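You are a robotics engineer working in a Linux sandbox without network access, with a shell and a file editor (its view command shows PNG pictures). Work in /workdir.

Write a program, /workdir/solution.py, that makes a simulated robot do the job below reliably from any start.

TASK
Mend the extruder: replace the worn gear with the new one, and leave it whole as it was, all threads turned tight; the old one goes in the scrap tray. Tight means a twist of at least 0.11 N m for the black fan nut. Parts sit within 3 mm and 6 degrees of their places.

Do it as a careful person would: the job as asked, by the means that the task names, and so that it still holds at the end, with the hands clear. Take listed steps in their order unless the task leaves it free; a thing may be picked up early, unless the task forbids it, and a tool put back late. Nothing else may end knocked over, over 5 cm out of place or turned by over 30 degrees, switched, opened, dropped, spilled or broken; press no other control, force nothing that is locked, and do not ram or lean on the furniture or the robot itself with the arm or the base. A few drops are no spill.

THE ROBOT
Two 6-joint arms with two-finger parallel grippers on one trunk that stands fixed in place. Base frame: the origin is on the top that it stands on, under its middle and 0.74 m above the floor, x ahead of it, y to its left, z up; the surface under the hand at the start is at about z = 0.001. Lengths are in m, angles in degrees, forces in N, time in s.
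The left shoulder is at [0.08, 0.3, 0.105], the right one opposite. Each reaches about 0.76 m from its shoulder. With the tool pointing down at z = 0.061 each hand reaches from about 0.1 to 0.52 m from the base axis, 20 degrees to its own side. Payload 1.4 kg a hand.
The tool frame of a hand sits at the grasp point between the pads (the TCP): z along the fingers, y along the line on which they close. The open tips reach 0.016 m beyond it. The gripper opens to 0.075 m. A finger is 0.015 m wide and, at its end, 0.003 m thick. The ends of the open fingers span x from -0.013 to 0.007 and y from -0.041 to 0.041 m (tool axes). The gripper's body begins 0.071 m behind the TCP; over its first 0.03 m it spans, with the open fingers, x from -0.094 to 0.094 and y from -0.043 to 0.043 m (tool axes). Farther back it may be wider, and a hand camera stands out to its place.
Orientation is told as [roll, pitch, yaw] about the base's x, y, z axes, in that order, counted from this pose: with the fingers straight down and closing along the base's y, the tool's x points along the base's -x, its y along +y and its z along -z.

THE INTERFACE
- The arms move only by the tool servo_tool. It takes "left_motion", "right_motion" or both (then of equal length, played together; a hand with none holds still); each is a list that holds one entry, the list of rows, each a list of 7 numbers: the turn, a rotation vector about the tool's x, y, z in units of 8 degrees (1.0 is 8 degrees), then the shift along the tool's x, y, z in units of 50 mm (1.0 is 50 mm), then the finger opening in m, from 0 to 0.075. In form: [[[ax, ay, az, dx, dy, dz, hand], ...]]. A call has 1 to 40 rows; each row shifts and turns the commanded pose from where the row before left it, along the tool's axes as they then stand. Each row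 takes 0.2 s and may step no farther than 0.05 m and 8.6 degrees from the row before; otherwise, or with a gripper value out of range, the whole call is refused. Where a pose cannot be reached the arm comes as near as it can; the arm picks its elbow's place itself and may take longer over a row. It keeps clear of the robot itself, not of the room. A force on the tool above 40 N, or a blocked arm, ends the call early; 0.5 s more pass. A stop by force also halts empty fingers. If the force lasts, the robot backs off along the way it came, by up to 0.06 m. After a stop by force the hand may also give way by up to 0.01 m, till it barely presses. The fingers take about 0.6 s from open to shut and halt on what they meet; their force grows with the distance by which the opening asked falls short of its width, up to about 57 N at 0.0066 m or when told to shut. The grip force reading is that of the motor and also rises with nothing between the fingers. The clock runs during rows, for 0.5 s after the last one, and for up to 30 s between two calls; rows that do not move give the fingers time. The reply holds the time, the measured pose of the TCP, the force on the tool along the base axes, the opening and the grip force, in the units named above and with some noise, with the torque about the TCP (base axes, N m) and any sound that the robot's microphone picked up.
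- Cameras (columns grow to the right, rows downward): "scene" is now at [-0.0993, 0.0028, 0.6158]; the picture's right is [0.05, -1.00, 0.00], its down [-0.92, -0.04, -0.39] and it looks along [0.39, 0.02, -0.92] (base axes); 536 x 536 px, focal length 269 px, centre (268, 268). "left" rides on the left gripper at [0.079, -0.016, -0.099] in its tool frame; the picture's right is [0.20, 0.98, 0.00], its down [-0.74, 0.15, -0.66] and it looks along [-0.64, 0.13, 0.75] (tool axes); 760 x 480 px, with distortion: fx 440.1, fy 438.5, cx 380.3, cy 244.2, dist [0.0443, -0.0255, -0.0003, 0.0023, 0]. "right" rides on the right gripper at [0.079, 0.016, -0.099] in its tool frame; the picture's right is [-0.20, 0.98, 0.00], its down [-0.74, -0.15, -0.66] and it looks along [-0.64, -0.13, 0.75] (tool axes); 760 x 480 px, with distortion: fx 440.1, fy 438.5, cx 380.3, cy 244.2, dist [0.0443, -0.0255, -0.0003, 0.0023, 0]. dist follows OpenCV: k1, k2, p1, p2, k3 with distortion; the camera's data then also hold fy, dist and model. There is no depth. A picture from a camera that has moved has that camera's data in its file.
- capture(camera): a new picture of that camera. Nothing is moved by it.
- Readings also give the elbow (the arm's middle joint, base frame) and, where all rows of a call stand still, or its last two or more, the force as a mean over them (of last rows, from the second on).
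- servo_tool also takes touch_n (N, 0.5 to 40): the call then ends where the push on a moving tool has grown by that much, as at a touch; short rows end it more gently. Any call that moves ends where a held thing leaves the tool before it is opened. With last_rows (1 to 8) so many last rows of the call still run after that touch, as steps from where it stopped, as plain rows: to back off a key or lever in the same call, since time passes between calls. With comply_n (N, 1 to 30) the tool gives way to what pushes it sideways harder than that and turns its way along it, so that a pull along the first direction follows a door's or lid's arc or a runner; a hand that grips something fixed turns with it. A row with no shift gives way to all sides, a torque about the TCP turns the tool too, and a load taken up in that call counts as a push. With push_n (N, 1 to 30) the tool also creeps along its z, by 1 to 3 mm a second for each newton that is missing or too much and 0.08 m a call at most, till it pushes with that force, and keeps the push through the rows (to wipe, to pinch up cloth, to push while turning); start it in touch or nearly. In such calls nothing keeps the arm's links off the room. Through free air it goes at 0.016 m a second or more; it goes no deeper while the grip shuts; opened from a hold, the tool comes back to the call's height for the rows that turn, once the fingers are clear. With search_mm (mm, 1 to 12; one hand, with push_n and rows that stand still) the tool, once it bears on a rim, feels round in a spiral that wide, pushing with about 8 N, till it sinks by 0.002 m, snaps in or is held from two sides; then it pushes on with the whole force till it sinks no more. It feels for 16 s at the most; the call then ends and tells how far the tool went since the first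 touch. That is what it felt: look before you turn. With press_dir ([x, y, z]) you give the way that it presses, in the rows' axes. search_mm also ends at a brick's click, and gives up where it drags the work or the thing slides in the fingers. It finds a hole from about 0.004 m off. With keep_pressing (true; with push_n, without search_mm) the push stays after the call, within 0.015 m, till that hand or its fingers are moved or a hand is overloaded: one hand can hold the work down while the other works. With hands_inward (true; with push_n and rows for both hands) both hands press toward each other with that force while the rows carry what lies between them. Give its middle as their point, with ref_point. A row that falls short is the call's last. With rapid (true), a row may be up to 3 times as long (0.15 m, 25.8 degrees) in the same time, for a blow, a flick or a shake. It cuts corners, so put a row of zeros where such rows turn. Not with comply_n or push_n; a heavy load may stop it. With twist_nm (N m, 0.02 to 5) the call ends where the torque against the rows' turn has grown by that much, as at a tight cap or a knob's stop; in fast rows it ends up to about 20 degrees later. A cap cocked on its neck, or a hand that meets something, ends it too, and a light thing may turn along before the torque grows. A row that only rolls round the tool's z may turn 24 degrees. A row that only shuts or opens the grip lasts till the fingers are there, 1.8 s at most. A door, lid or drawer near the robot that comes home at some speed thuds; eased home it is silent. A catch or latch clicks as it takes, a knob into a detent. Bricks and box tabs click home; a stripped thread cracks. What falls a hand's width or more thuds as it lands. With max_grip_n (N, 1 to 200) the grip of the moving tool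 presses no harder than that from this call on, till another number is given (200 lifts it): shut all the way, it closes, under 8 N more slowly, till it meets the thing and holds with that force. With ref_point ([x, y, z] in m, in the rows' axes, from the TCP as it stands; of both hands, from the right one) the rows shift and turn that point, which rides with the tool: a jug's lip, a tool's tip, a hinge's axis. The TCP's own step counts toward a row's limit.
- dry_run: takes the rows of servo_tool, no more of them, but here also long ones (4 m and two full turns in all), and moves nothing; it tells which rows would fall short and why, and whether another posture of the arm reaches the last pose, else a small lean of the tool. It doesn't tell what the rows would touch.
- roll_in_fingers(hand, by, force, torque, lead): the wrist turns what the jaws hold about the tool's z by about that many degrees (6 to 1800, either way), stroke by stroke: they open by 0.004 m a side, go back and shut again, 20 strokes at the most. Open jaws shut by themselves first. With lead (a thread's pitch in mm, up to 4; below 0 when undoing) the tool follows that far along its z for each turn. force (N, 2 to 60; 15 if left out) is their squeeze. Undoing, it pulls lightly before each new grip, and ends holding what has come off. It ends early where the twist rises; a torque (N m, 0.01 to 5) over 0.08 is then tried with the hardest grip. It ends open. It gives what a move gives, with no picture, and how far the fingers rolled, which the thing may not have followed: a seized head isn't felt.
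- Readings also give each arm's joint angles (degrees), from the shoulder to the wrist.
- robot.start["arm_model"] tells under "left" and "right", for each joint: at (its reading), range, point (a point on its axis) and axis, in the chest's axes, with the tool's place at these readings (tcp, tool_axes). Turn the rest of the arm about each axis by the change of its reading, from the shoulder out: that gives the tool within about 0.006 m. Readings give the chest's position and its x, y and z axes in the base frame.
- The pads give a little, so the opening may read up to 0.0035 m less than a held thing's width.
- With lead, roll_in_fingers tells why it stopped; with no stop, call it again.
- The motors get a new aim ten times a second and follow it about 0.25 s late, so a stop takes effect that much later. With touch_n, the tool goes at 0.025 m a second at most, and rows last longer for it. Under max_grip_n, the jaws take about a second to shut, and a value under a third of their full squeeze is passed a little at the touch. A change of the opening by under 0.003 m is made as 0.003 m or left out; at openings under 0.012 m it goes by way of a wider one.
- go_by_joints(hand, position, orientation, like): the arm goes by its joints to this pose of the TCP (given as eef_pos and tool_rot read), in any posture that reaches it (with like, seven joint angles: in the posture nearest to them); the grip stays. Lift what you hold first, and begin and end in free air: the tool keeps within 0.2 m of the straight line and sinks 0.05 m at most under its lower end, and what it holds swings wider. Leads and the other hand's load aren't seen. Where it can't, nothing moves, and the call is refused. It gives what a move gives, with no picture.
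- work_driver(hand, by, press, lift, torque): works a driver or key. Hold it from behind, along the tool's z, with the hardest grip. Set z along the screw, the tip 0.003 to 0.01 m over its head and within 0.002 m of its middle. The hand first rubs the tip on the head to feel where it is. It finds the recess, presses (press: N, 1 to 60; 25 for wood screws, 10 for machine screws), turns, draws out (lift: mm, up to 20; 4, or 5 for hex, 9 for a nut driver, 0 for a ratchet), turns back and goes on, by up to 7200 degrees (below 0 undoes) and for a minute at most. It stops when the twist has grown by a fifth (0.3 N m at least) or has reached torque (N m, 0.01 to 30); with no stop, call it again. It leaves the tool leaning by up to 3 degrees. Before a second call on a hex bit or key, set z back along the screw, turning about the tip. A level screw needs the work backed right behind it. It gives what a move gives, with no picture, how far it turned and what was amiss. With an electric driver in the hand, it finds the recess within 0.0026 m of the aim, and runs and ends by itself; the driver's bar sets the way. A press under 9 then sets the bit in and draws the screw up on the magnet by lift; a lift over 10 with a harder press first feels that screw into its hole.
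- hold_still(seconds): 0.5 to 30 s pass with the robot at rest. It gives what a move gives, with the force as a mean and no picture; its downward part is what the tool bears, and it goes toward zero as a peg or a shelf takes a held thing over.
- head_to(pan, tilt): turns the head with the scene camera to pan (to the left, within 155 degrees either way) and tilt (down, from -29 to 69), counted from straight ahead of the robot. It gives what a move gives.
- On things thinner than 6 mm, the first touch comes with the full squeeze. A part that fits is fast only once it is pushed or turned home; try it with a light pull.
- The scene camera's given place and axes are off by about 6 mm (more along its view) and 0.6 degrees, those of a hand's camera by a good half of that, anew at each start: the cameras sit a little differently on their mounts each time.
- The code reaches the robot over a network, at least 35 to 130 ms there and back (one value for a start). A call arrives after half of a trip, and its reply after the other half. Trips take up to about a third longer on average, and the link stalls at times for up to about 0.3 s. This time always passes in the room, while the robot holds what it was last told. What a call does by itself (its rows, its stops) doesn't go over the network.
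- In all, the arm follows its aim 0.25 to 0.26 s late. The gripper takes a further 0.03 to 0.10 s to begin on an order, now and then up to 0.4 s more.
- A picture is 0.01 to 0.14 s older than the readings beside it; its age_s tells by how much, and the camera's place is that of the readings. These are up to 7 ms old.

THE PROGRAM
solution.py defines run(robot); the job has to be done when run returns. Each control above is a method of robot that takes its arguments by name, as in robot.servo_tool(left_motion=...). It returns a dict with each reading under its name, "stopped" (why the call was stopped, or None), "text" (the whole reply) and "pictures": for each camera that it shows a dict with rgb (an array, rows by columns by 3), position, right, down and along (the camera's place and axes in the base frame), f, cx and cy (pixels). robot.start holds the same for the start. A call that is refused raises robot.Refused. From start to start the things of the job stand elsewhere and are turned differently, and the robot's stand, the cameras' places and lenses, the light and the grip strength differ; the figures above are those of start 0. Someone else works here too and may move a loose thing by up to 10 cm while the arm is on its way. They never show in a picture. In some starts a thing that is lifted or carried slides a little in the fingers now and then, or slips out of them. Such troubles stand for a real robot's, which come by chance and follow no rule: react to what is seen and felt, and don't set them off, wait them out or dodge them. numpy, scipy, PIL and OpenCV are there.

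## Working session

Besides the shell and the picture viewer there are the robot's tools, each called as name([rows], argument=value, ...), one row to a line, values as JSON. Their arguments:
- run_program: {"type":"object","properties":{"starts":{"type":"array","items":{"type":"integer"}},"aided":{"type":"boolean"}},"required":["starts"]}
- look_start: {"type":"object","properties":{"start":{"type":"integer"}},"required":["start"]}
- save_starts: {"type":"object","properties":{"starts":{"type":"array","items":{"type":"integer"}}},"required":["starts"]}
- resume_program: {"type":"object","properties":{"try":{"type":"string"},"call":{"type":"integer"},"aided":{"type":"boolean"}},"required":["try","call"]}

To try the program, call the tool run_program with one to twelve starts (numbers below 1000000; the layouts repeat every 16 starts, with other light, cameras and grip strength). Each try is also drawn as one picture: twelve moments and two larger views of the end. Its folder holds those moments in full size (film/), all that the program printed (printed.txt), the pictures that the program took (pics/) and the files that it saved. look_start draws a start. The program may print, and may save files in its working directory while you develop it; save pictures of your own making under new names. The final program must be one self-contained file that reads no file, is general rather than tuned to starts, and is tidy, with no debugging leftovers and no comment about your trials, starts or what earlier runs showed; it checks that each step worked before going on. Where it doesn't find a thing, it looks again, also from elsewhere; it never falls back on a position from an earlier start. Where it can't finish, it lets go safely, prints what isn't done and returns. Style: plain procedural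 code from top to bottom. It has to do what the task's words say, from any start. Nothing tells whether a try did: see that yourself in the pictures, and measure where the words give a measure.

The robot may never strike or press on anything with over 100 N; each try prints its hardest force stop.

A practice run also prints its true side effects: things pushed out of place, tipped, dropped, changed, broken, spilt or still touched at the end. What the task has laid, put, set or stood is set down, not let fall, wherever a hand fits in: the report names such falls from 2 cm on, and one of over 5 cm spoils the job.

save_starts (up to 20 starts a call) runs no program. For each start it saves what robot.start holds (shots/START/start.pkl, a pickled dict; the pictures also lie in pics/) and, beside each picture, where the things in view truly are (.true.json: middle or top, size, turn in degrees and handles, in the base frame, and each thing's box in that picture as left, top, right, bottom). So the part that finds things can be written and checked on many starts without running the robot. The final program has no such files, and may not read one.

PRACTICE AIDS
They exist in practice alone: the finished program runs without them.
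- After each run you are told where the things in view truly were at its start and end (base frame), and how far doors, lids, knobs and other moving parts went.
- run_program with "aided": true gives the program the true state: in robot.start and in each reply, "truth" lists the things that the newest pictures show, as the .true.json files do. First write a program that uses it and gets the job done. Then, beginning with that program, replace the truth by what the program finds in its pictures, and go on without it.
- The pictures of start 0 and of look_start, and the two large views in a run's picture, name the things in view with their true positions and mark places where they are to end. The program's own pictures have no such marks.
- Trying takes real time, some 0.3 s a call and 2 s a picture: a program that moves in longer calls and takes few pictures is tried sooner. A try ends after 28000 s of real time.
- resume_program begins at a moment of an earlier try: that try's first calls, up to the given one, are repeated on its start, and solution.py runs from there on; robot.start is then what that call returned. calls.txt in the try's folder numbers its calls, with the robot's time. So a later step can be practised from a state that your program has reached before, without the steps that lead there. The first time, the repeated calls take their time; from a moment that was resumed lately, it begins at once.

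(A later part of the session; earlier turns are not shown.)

View /workdir/pics/m.png

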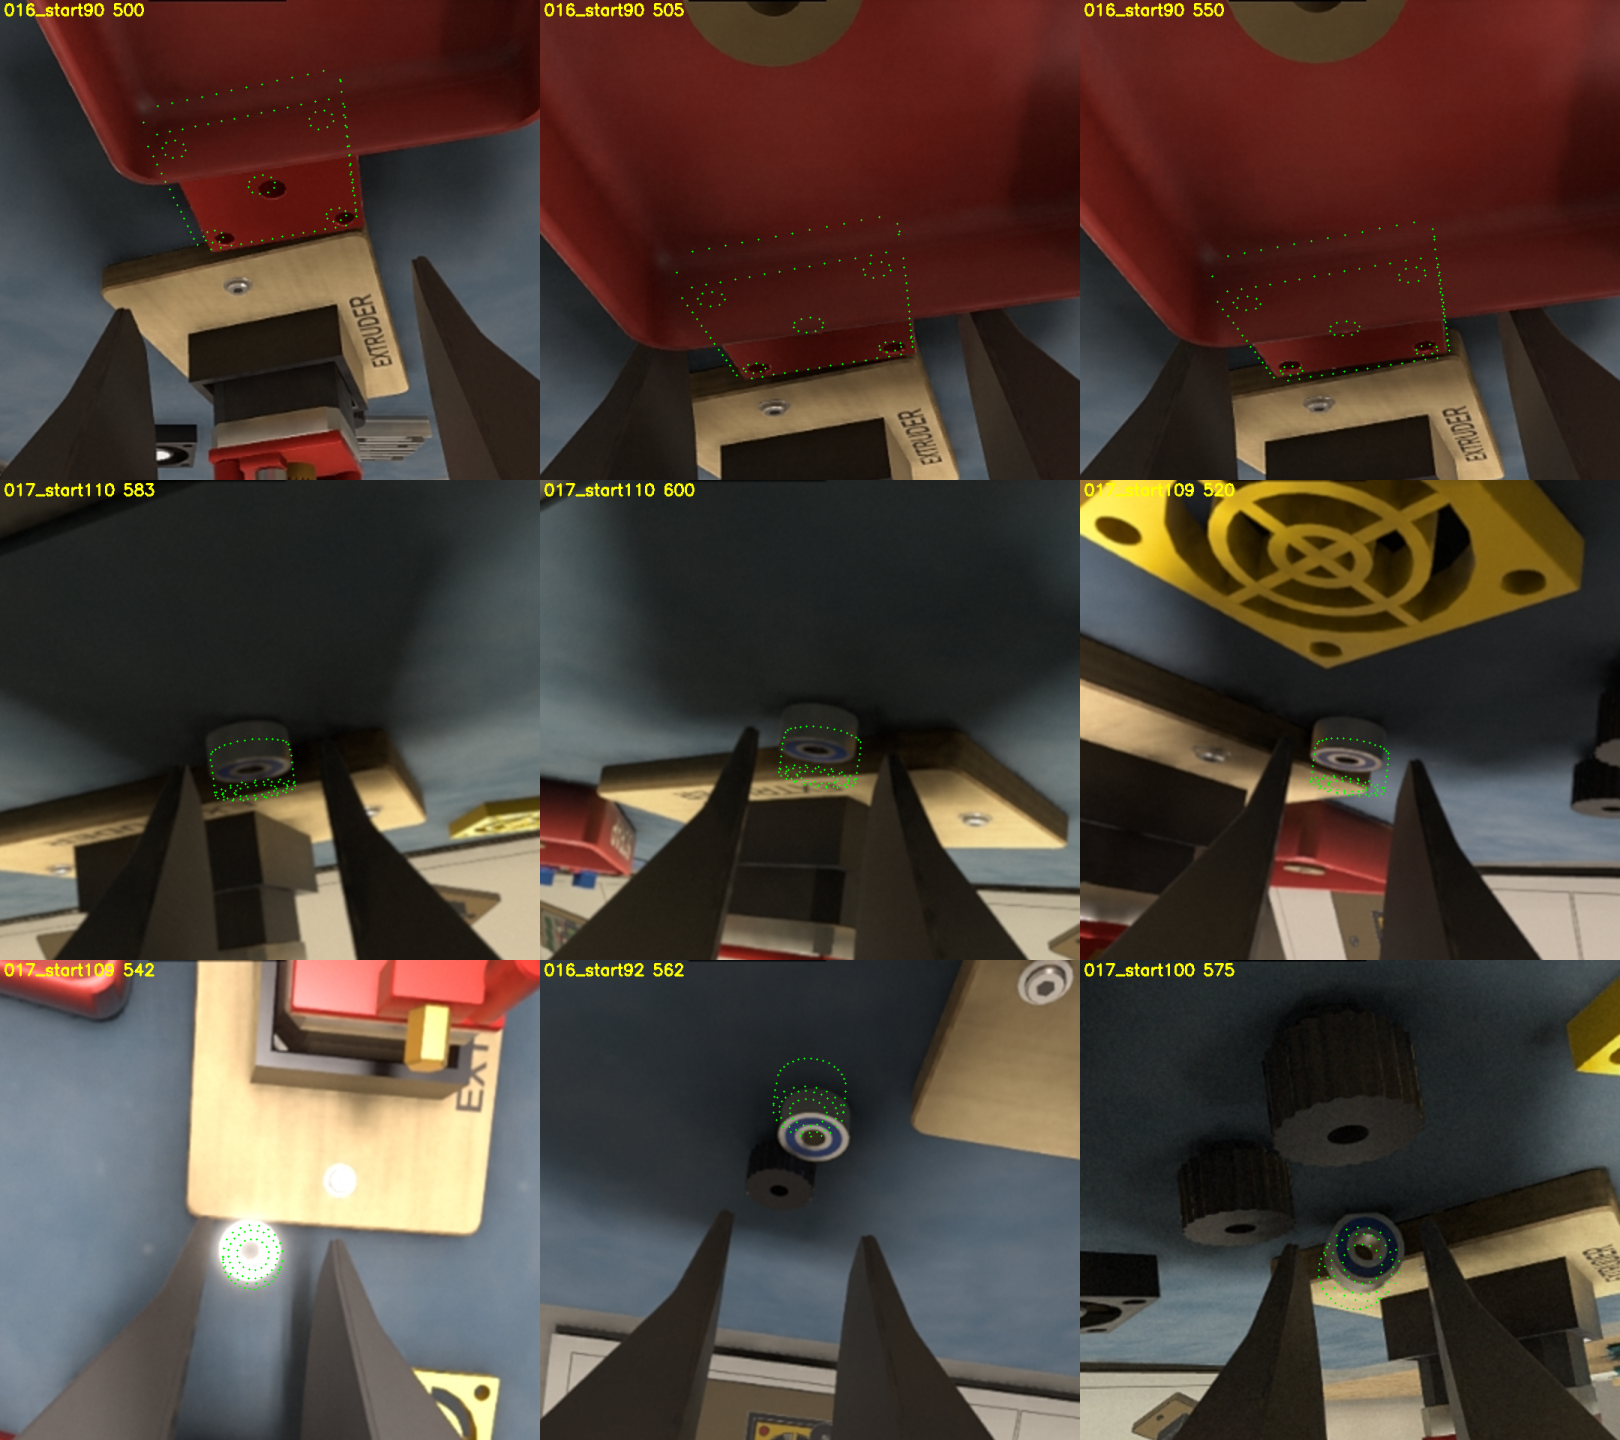

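```bash
cd /workdir && wc -l dev/p*.py && cat dev/p1.py dev/p2.py
```

```text
  263 dev/p1.py
  255 dev/p2.py
  238 dev/p3.py
  217 dev/p4.py
  351 dev/p5.py
  609 dev/p6.py
 1933 total
"""Mend the extruder: strip it, scrap the worn gear, fit the new one and build it up again.

The nearer arm does the work, a part at a time; the other one fetches what has strayed out of its reach.
An arm first measures its own errors against the extruder, and looks again before every grasp and after
every release. Lengths are in metres, and poses are 4 x 4 matrices. A "read" pose is what the motors
report, every other pose is a true one.
"""
from itertools import islice
from types import SimpleNamespace

import cv2
import numpy as np
from scipy import fft
from scipy.optimize import least_squares
from scipy.spatial.transform import Rotation

MM = 0.001
DEG = np.pi / 180
UP = np.array([0.0, 0.0, 1.0])
OPEN = 0.075

# The extruder in its own frame, whose origin lies under the motor shaft at table level.
STUDS = np.array([[0.016, -0.016], [-0.016, 0.016]])
STUD_TOP = 0.125
SHAFT_TOP = 0.082
BOARD = (0.040, 0.060, 0.0108)
MOTOR = (0.028, 0.028)
PITCH = 0.7 * MM
COLLAR = (5.1 * MM, 3 * MM)
HOVER = 0.132

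# The table with or without a mat on it, and the scrap tray's half length, half width and rim.
FLOOR = 0.001
TRAY = (0.054, 0.042, 0.023)
TRAY_FLOOR = 0.006

# The hand keeps this far from the robot's mast and arm bases, and goes no farther behind the extruder.
MAST, ARM_BASE, LEAFLET = 0.05, 0.072, 0.21

# The grip in N, the twist to tighten to in N m (well over the 0.11 asked for), and angles in degrees.
GRIP = 30
TIGHT = 0.19
STROKE = 120
LEANS = (0, 6, 12, 18, 24)
TURNS = (0, 25, -25, 50, -50, 75, -75, 100, -100)

# The fingers in the tool frame with the jaws shut: outer front edge and inner back edge.
TIP = 0.017
FINGER_FRONT = np.array([[5.6, 2.8, 15.2], [5.6, 7.5, -11], [5.7, 25.2, -53]]) * MM
FINGER_BACK = np.array([[-6.1, 0, 15.2], [-10.1, 0, 11], [-20, 0, -1], [-55.3, 2.7, -39]]) * MM

# Colour steps across an edge (inside minus outside); ANY takes every kind of step.
ANY, LIGHT, YELLOW, WOOD, RED, BLUE, STEEL = np.array(
    [[0, 0, 0], [0.4, 0.4, 0.4], [0.5, 0.5, -1], [0.8, 0.2, -0.7], [1, -0.6, -0.4], [-1, -0.2, 1.2], [-0.5, 0, 1]])

job = SimpleNamespace()


class Mishap(Exception):
    """A step went wrong, but may be tried again."""


class Trouble(Exception):
    """The job cannot be finished."""


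# ---------------------------------------------------------------- poses

def pose(p=(0, 0, 0), rotvec=(0, 0, 0)):
    T = np.eye(4)
    T[:3, :3] = cv2.Rodrigues(np.array(rotvec, float))[0]
    T[:3, 3] = p
    return T


def inv(T):
    return np.linalg.inv(T)


def apply(T, points):
    return np.asarray(points) @ T[:3, :3].T + T[:3, 3]


def turn_of(T):
    return Rotation.from_matrix(T[:3, :3]).as_rotvec()


def shifted(T, d):
    return pose(d) @ T


def turned(T, rotvec, about):
    return pose(about, rotvec) @ pose(-np.asarray(about)) @ T


def between(A, B, s):
    T = pose(rotvec=turn_of(B @ inv(A)) * s) @ A
    T[:3, 3] = A[:3, 3] + s * (B[:3, 3] - A[:3, 3])
    return T


def over(P, size, points):
    """Which points lie over a rectangle at pose P, whose half sides begin size."""
    return (np.abs(apply(inv(P), points)[..., :2]) < size[:2]).all(-1)


def upright(p, yaw):
    return pose(p, UP * yaw * DEG)


def yaw_of(T):
    return np.arctan2(T[1, 0] - T[0, 1], T[0, 0] + T[1, 1]) / DEG


def tilt_of(T):
    return np.arccos(np.clip(T[2, 2], -1, 1)) / DEG


def wrapped(angle, period=360):
    return (angle + period / 2) % period - period / 2


def hand_pose(tip, yaw, lean=0.0):
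    """Fingertips at tip, the camera looking along yaw, the fingers leaning forward from plumb."""
    return upright(tip, yaw) @ pose(rotvec=(0, np.pi - lean * DEG, 0)) @ pose((0, 0, -TIP))


def tip_of(T):
    return apply(T, (0, 0, TIP))


def facing(T):
    """The yaw of a hand's pose."""
    return np.arctan2(-T[0, 1], T[1, 1]) / DEG


# ---------------------------------------------------------------- arms

def make_arm(side):
    model = job.robot.start["arm_model"][side]
    used = [0, 1, 3, 4, 5, 6]
    chest = np.array(job.robot.start["chest position"])
    arm = SimpleNamespace(side=side, zero=np.array(model["at"])[used] * DEG, home=np.eye(4))
    arm.range = np.array(model["range"])[used] * DEG
    arm.points = np.array(model["point"])[used] + chest
    arm.axes = np.array(model["axis"])[used]
    arm.axes /= np.linalg.norm(arm.axes, axis=1, keepdims=True)
    arm.home[:3, :3] = Rotation.from_matrix(np.array(model["tool_axes"]).T).as_matrix()
    arm.home[:3, 3] = np.array(model["tcp"]) + chest
    arm.errors = np.zeros(16)
    arm.sightings = []
    arm.dead_ends = []
    arm.rest = None
    arm.opening = OPEN
    arm.held = None
    arm.hold_seen = False
    return arm


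def reading(arm, name):
    return np.array(job.reply[f"{arm.side}_{name}"])


def width(arm):
    return float(reading(arm, "grip_width"))


def read_pose(arm):
    rot = Rotation.from_euler("xyz", reading(arm, "tool_rot"), degrees=True).as_rotvec()
    return pose(reading(arm, "eef_pos"), rot) @ pose(rotvec=(0, np.pi, 0))


def forward(arm, q):
    """The tool's pose at joint angles q, and its Jacobian."""
    T = np.eye(4)
    axes, points = [], []
    for axis, point, angle in zip(arm.axes, arm.points, q - arm.zero):
        axes.append(T[:3, :3] @ axis)
        points.append(apply(T, point))
        step = pose(rotvec=axis * angle)
        step[:3, 3] = point - step[:3, :3] @ point
        T = T @ step
    T = T @ arm.home
    return T, np.c_[np.cross(axes, T[:3, 3] - points), axes].T


def bearing_of(arm, point):
    """The direction in which the arm reaches out to a point."""
    return np.arctan2(point[1] - arm.points[0, 1], point[0] - arm.points[0, 0]) / DEG


def joints(arm, target):
    """Joint angles for a pose as the motors read it; None where the arm is too short."""
    heading = bearing_of(arm, apply(target, (-0.043, 0, -0.167)))
    roll = wrapped(facing(target) - heading)
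    q = np.array([heading * arm.axes[0, 2], 12, 86, 70, 90, roll * arm.axes[5, 2]]) * DEG
    for _ in range(16):
        T, jacobian = forward(arm, q)
        miss = np.r_[target[:3, 3] - T[:3, 3], turn_of(target @ inv(T))]
        if np.abs(miss).max() < 1e-6:
            return q
        step = np.linalg.solve(jacobian.T @ jacobian + 1e-6 * np.eye(6), jacobian.T @ miss)
        q = q + step * min(1, 0.4 / np.abs(step).max())
    return None


def joint_errors(q, errors):
    sag = errors[6:9] * (np.sin(np.cumsum(q[1:4])) - (0.2, 1, 0))
    return errors[:6] + np.r_[0, sag, 0, 0]


def modelled(arm, q, errors):
    """Where the tool truly is, given joint offsets, sag and the offsets of base and tool."""
    T = pose(errors[9:12]) @ forward(arm, q + joint_errors(q, errors))[0] @ pose(errors[12:15])
    return turned(T, UP * errors[15], T[:3, 3])


def true_of(arm, read):
    q = joints(arm, read)
    if q is None:
        return read
    T = modelled(arm, q, arm.errors)
    if arm.rest is not None:
        place, fix = arm.rest
        T = between(T, fix @ T, np.exp(-np.sum((T[:3, 3] - place) ** 2) / 0.08 ** 2))
    return T


def read_of(arm, target):
    read = target
    for _ in range(4):
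        read = read @ inv(true_of(arm, read)) @ target
    return read


def where(arm):
    return true_of(arm, read_pose(arm))


def leeway(arm, q):
    """Degrees left to the nearest joint limit; negative beyond it."""
    return min((q - arm.range[:, 0]).min(), (arm.range[:, 1] - q).min(), q[2] - 25 * DEG) / DEG


def slack(arm, target):
    q = joints(arm, shifted(target, -arm.errors[9:12]))
    return -90.0 if q is None else leeway(arm, q - joint_errors(q, arm.errors))


def learn(arm, read, true):
    """Refit the arm's errors to all sightings; what is left of the newest holds near it."""
    arm.sightings.append((joints(arm, read), true))
    spread = np.r_[[2 * DEG] * 6, [1 * DEG] * 3, 8 * MM, 8 * MM, 4 * MM, [1.5 * MM] * 3, 1 * DEG]

    def misses(x):
        out = [x]
        for q, seen in arm.sightings[:5] + arm.sightings[5:][-10:]:
            T = modelled(arm, q, x * spread)
            out += [(tip_of(T) - tip_of(seen)) / (0.4 * MM), turn_of(T @ inv(seen)) / (0.2 * DEG)]
        return np.concatenate(out)

    arm.errors = least_squares(misses, arm.errors / spread, max_nfev=4).x * spread
    arm.rest = true[:3, 3], true @ inv(modelled(arm, arm.sightings[-1][0], arm.errors))
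# ---------------------------------------------------------------- pictures

def prepare(picture):
    view = SimpleNamespace(rgb=picture["rgb"], pose=np.eye(4))
    axes = np.column_stack([picture["right"], picture["down"], picture["along"]])
    view.pose[:3, :3] = Rotation.from_matrix(axes).as_matrix()
    view.pose[:3, 3] = picture["position"]
    view.focal = np.array([picture["f"], picture.get("fy", picture["f"])])
    view.centre = np.array([picture["cx"], picture["cy"]]) - 0.5
    view.dist = np.array(picture.get("dist", np.zeros(5)), float)
    view.smooth = cv2.GaussianBlur(view.rgb.astype(np.float32), (0, 0), 0.8)
    view.slopes = [cv2.Sobel(view.smooth, -1, 1 - k, k, ksize=1) / 2 for k in (0, 1)]
    view.free = np.zeros(view.rgb.shape[:2], np.uint8)
    view.free[6:-4, 4:-4] = 1
    return view


def capture(camera):
    return prepare(job.robot.capture(camera=camera)["pictures"][camera])


def pixels(view, points):
    points = apply(inv(view.pose), points)
    depth = np.maximum(points[..., 2], 0.01)
    x, y = np.clip(points[..., 0] / depth, -1.5, 1.5), np.clip(points[..., 1] / depth, -1.5, 1.5)
    k1, k2, p1, p2, k3 = view.dist
    r2 = x * x + y * y
    gain = 1 + r2 * (k1 + r2 * (k2 + r2 * k3))
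    bent = [x * gain + 2 * p1 * x * y + p2 * (r2 + 2 * x * x),
            y * gain + 2 * p2 * x * y + p1 * (r2 + 2 * y * y)]
    return np.stack(bent, -1) * view.focal + view.centre


def mask_out(view, points, margin=3):
    hull = cv2.convexHull(pixels(view, points).round().astype(np.int32))
    cv2.fillConvexPoly(view.free, hull, 0)
    cv2.polylines(view.free, [hull], True, 0, 2 * margin + 1)


def unmasked(view, uv):
    height, width = view.free.shape
    at = np.clip(uv.round(), 0, (width - 1, height - 1)).astype(int)
    return view.free[at[..., 1], at[..., 0]] > 0


def colours(view, points):
    return cv2.remap(view.smooth, pixels(view, points).astype(np.float32), None, cv2.INTER_LINEAR)


def look(arm):
    """A picture of the hand's camera, with its true pose and the fingers masked out."""
    view = capture(arm.side)
    view.read = view.pose @ inv(arm.told_mount)
    view.tool = true_of(arm, view.read)
    view.pose = view.tool @ arm.mount
    front = np.r_[FINGER_FRONT, FINGER_FRONT * (1, 0, 1)]
    for piece in (np.r_[front[[0, 1, 3, 4]], FINGER_BACK[:3]], np.r_[front[[1, 2, 4, 5]], FINGER_BACK[2:]]):
        for sign in (1, -1):
            mask_out(view, apply(view.tool, (piece + (0, width(arm) / 2, 0)) * (1, sign, 1)))
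    view.free[380:] = 0
    return view


def from_above(view, centre, reach, step):
    """The picture as seen from straight above the level of centre; x runs down the rows."""
    span = np.arange(-reach, reach, step)
    places = np.stack(np.meshgrid(span, span, [0.0], indexing="ij"), -1)[:, :, 0] + centre
    return cv2.GaussianBlur(colours(view, places), (0, 0), 0.8), unmasked(view, pixels(view, places)), places


# ---------------------------------------------------------------- edge models
# An edge model has a row for each point: place, direction (the inside lies to its left, seen from
# above) and colour step. A solid is (x, y, foot, top, radius) or (x, y, foot, top, half x, half y).

def line(a, b, n, colour=ANY):
    a, b = np.array(a, float), np.array(b, float)
    share = (np.arange(n) + 0.5) / n
    return np.c_[a + np.outer(share, b - a), np.tile(np.r_[(b - a) / np.linalg.norm(b - a), colour], (n, 1))]


def arc(centre, radius, n, colour=ANY, start=0, end=360):
    t = (start + (end - start) * (np.arange(n) + 0.5) / n) * DEG
    out = np.c_[np.cos(t), np.sin(t), 0 * t]
    return np.c_[centre + radius * out, np.sign(end - start) * np.cross(UP, out), np.tile(colour, (n, 1))]


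def box(hx, hy, z, n, colour=ANY, inset=1.5 * MM):
    corners = np.array([[-hx, -hy, z], [hx, -hy, z], [hx, hy, z], [-hx, hy, z]])
    sides = []
    for a, b in zip(corners, np.roll(corners, -1, 0)):
        cut = inset * (b - a) / np.linalg.norm(b - a)
        sides.append(line(a + cut, b - cut, n, colour))
    return np.vstack(sides)


def flanks(centre, radius, foot, top, eye, n, colour=ANY):
    """The two outlines of an upright cylinder as seen from eye."""
    to = eye[:2] - centre
    way, half = np.arctan2(to[1], to[0]), np.arccos(min(radius / np.linalg.norm(to), 1))
    right, left = (centre + radius * np.array([np.cos(t), np.sin(t)]) for t in (way + half, way - half))
    return np.r_[line([*right, foot], [*right, top], n, colour), line([*left, top], [*left, foot], n, colour)]


def cylinder(radius, foot, top, eye, n, colour):
    """The outline of a cylinder about the z axis as seen from eye: lower end, flanks and upper end."""
    way = np.arctan2(eye[1], eye[0]) / DEG
    lower = (way - 80, way + 80) if eye[2] > foot else (way + 260, way + 100)
    upper = (way + 100, way + 260) if eye[2] > top else (way + 80, way - 80)
    length = (top - foot) / radius * np.linalg.norm(eye[:2]) / np.linalg.norm(eye)
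    return [arc(UP * foot, radius, n, colour, *lower), flanks(np.zeros(2), radius, foot, top, eye, int(n * length / 3) + 1, colour),
            arc(UP * top, radius, n, colour, *upper)]


def dome(centre, radius, eye, n):
    """The upper outline of a ball as seen from eye."""
    to = eye - centre
    T = upright(centre, np.arctan2(to[1], to[0]) / DEG) @ pose(rotvec=(0, np.arccos(to[2] / np.linalg.norm(to)), 0))
    return moved(T, arc((0, 0, 0), radius, n, ANY, 130, 230))


def moved(T, edges):
    return np.c_[apply(T, edges[:, :3]), edges[:, 3:6] @ T[:3, :3].T, edges[:, 6:]]


def hidden(points, eye, solids, skin=0.3 * MM):
    """Which points the solids hide from eye."""
    ray = eye - points + 1e-9
    out = np.zeros(len(points), bool)
    for x, y, foot, top, *size in solids:
        rel = points - (x, y, (foot + top) / 2)
        half = np.array([size[0], size[-1], (top - foot) / 2]) - skin
        ends = np.sort([(-half - rel) / ray, (half - rel) / ray], axis=0)
        enter, leave = ends[0].max(1), ends[1].min(1)
        if len(size) == 1:
            a, b = (ray[:, :2] ** 2).sum(1), (rel[:, :2] * ray[:, :2]).sum(1)
            root = np.sqrt(np.maximum(b * b - a * ((rel[:, :2] ** 2).sum(1) - half[0] ** 2), 0))
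            enter, leave = np.maximum(enter, (-b - root) / a), np.minimum(leave, (-b + root) / a)
        out |= leave > np.maximum(enter, 0)
    return out


def outline(view, edges):
    """The pixels of an edge model, and their inward normals."""
    uv = pixels(view, edges[:, :3])
    along = pixels(view, edges[:, :3] + 0.1 * MM * edges[:, 3:6]) - uv
    along /= np.linalg.norm(along, axis=1, keepdims=True) + 1e-12
    return uv, np.c_[along[:, 1], -along[:, 0]]


def contrast(view, uv, normals, steps):
    """How strongly each edge point's colour step shows at its row of trial pixels."""
    grid = uv.astype(np.float32)
    rise = sum(cv2.remap(view.slopes[k], grid, None, cv2.INTER_LINEAR) * normals[:, None, k:k + 1] for k in (0, 1))
    strength = np.where(steps.any(1)[:, None], (rise * steps[:, None]).sum(2), 0.6 * np.linalg.norm(rise, axis=2))
    return np.maximum(strength, 0) * unmasked(view, uv)


def nearest_edges(view, uv, normals, steps, reach):
    """The distance along its normal from each point to the best edge near it, and that edge's strength."""
    s = np.arange(-reach - 0.5, reach + 0.6, 0.5)
    r = contrast(view, uv[:, None] + s[:, None] * normals[:, None], normals, steps)
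    peak = (r[:, 1:-1] >= r[:, :-2]) & (r[:, 1:-1] > r[:, 2:]) & (r[:, :-2] * r[:, 2:] > 0)
    merit = peak * np.sqrt(r[:, 1:-1]) * np.exp(-(s[1:-1] / reach) ** 2)
    i, k = np.arange(len(r)), merit.argmax(1) + 1
    a, b, c = r[i, k - 1], r[i, k], r[i, k + 1]
    return s[k] + 0.25 * (a - c) / np.minimum(a - 2 * b + c, -1e-6), b * (merit.max(1) > 0)


def fit(view, edges, pivot, spread, sweep=0, reaches=(5, 4, 3, 2, 2)):
    """Move an edge model onto the picture's edges; returns that move and the share of edges found.

    spread is the doubt in the model's six freedoms (mm and degrees, along and about the axes of
    pivot), and sweep the pixels by which it may be off as a whole.
    """
    spread = np.array(spread) * np.repeat([MM, DEG], 3)

    def move(x):
        return pivot @ pose(x[:3] * spread[:3], x[3:] * spread[3:]) @ inv(pivot)

    def slopes(x, uv):
        return np.stack([pixels(view, apply(move(x + 0.01 * e), edges[:, :3])) - uv for e in np.eye(6)], 2) / 0.01

    x = np.zeros(6)
    if len(edges) < 6:
        return np.eye(4), 0.0
    if sweep:
        uv, normals = outline(view, edges)
        span = np.arange(-sweep, sweep + 0.1, 1.5)
        offsets = np.stack(np.meshgrid(span, span), -1).reshape(-1, 2)
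        few = slice(None, None, len(edges) // 200 + 1)
        merit = np.sqrt(contrast(view, uv[few, None] + offsets, normals[few], edges[few, 6:])).sum(0)
        J = slopes(x, uv).mean(0)
        x = J.T @ np.linalg.solve(J @ J.T + 0.1 * np.eye(2), offsets[merit.argmax()])
    for reach in reaches:
        uv, normals = outline(view, moved(move(x), edges))
        off, strength = nearest_edges(view, uv, normals, edges[:, 6:], reach)
        J = np.einsum("nk,nkj->nj", normals, slopes(x, uv))
        dx = np.zeros(6)
        for _ in range(4):
            weight = np.clip(strength / 4, 0, 1) / (1 + ((off - J @ dx) / (reach / 4)) ** 2) / (reach / 3) ** 2
            dx = np.linalg.solve(J.T @ (J * weight[:, None]) + np.eye(6), J.T @ (weight * off) - x)
        x = x + dx
    found = (np.abs(off - J @ dx) < 0.8) & (strength > 1.2)
    return move(x), found.sum() / max(unmasked(view, uv).sum(), 0.4 * len(edges))


def along_sight(view, P, point, expected, doubt):
    """Slide P along the line of sight through its point, nearer to where that point is expected.

    A picture tells a thing's direction well and its distance badly. doubt is how far, in mm, the
    expected place may be off level and in height, and how far the measured distance may be off.
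    """
    seen = apply(P, point)
    ray = (seen - view.pose[:3, 3]) / np.linalg.norm(seen - view.pose[:3, 3])
    weights = 1 / np.array([doubt[0], doubt[0], doubt[1]]) ** 2
    return shifted(P, ray * (weights * ray @ (expected - seen)) / (weights * ray @ ray + 1 / doubt[2] ** 2))


def matches(view, poses, model, centre, reach, step, count=1, apart=3 * MM):
    """The best of some poses about centre, each shifted level by up to reach; model gives the edges at a pose."""
    picture, valid, places = from_above(view, centre, reach, step)
    rise, eye = np.gradient(picture, axis=0) + 1j * np.gradient(picture, axis=1), view.pose[:3, 3]

    def flat(points):
        return (eye + (points - eye) * (centre[2] - eye[2]) / (points[:, 2:] - eye[2]) - centre) @ (1, 1j, 0) / step

    size = fft.next_fast_len(len(picture) + int(min(1.5 * np.abs(flat(model(poses[0])[:, :3])).max(), 250)))
    spectra, scores = {}, []
    for P in poses:
        edges, total = model(P), 0
        at = flat(edges[:, :3])
        normals = 1j * np.exp(1j * np.angle(flat(edges[:, :3] + 0.1 * MM * edges[:, 3:6]) - at))
        for colour in set(map(tuple, edges[:, 6:])):
            order, chosen = 1 if any(colour) else 2, (edges[:, 6:] == colour).all(1)
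            if colour not in spectra:
                field = rise @ colour if any(colour) else (rise * rise).mean(2)
                field = valid * field / (np.abs(field) + 1.5 ** order)
                spectra[colour] = fft.fft2(field.astype(np.complex64), (size, size))
            stamp = np.zeros((size, size), np.complex64)
            np.add.at(stamp, tuple(np.round([at[chosen].real, at[chosen].imag]).astype(int) % size), normals[chosen] ** order)
            total = total + spectra[colour] * np.conj(fft.fft2(stamp))
        scores.append(fft.ifft2(total).real[:len(picture), :len(picture)] / len(edges))
    score, which = np.max(scores, 0), np.argmax(scores, 0)
    best = []
    for _ in range(count):
        row, column = np.unravel_index(score.argmax(), score.shape)
        best.append(shifted(poses[which[row, column]], places[row, column] - centre))
        cv2.circle(score, (int(column), int(row)), int(apart / step), -1, -1)
    return best


def flat_matches(view, edges, centre, yaws, *extent):
    """The best upright poses on the level of centre for a flat edge model."""
    poses = [upright(centre, yaw) for yaw in yaws]
    return matches(view, poses, lambda P: moved(P, edges), centre + UP * edges[0, 2], *extent)
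```

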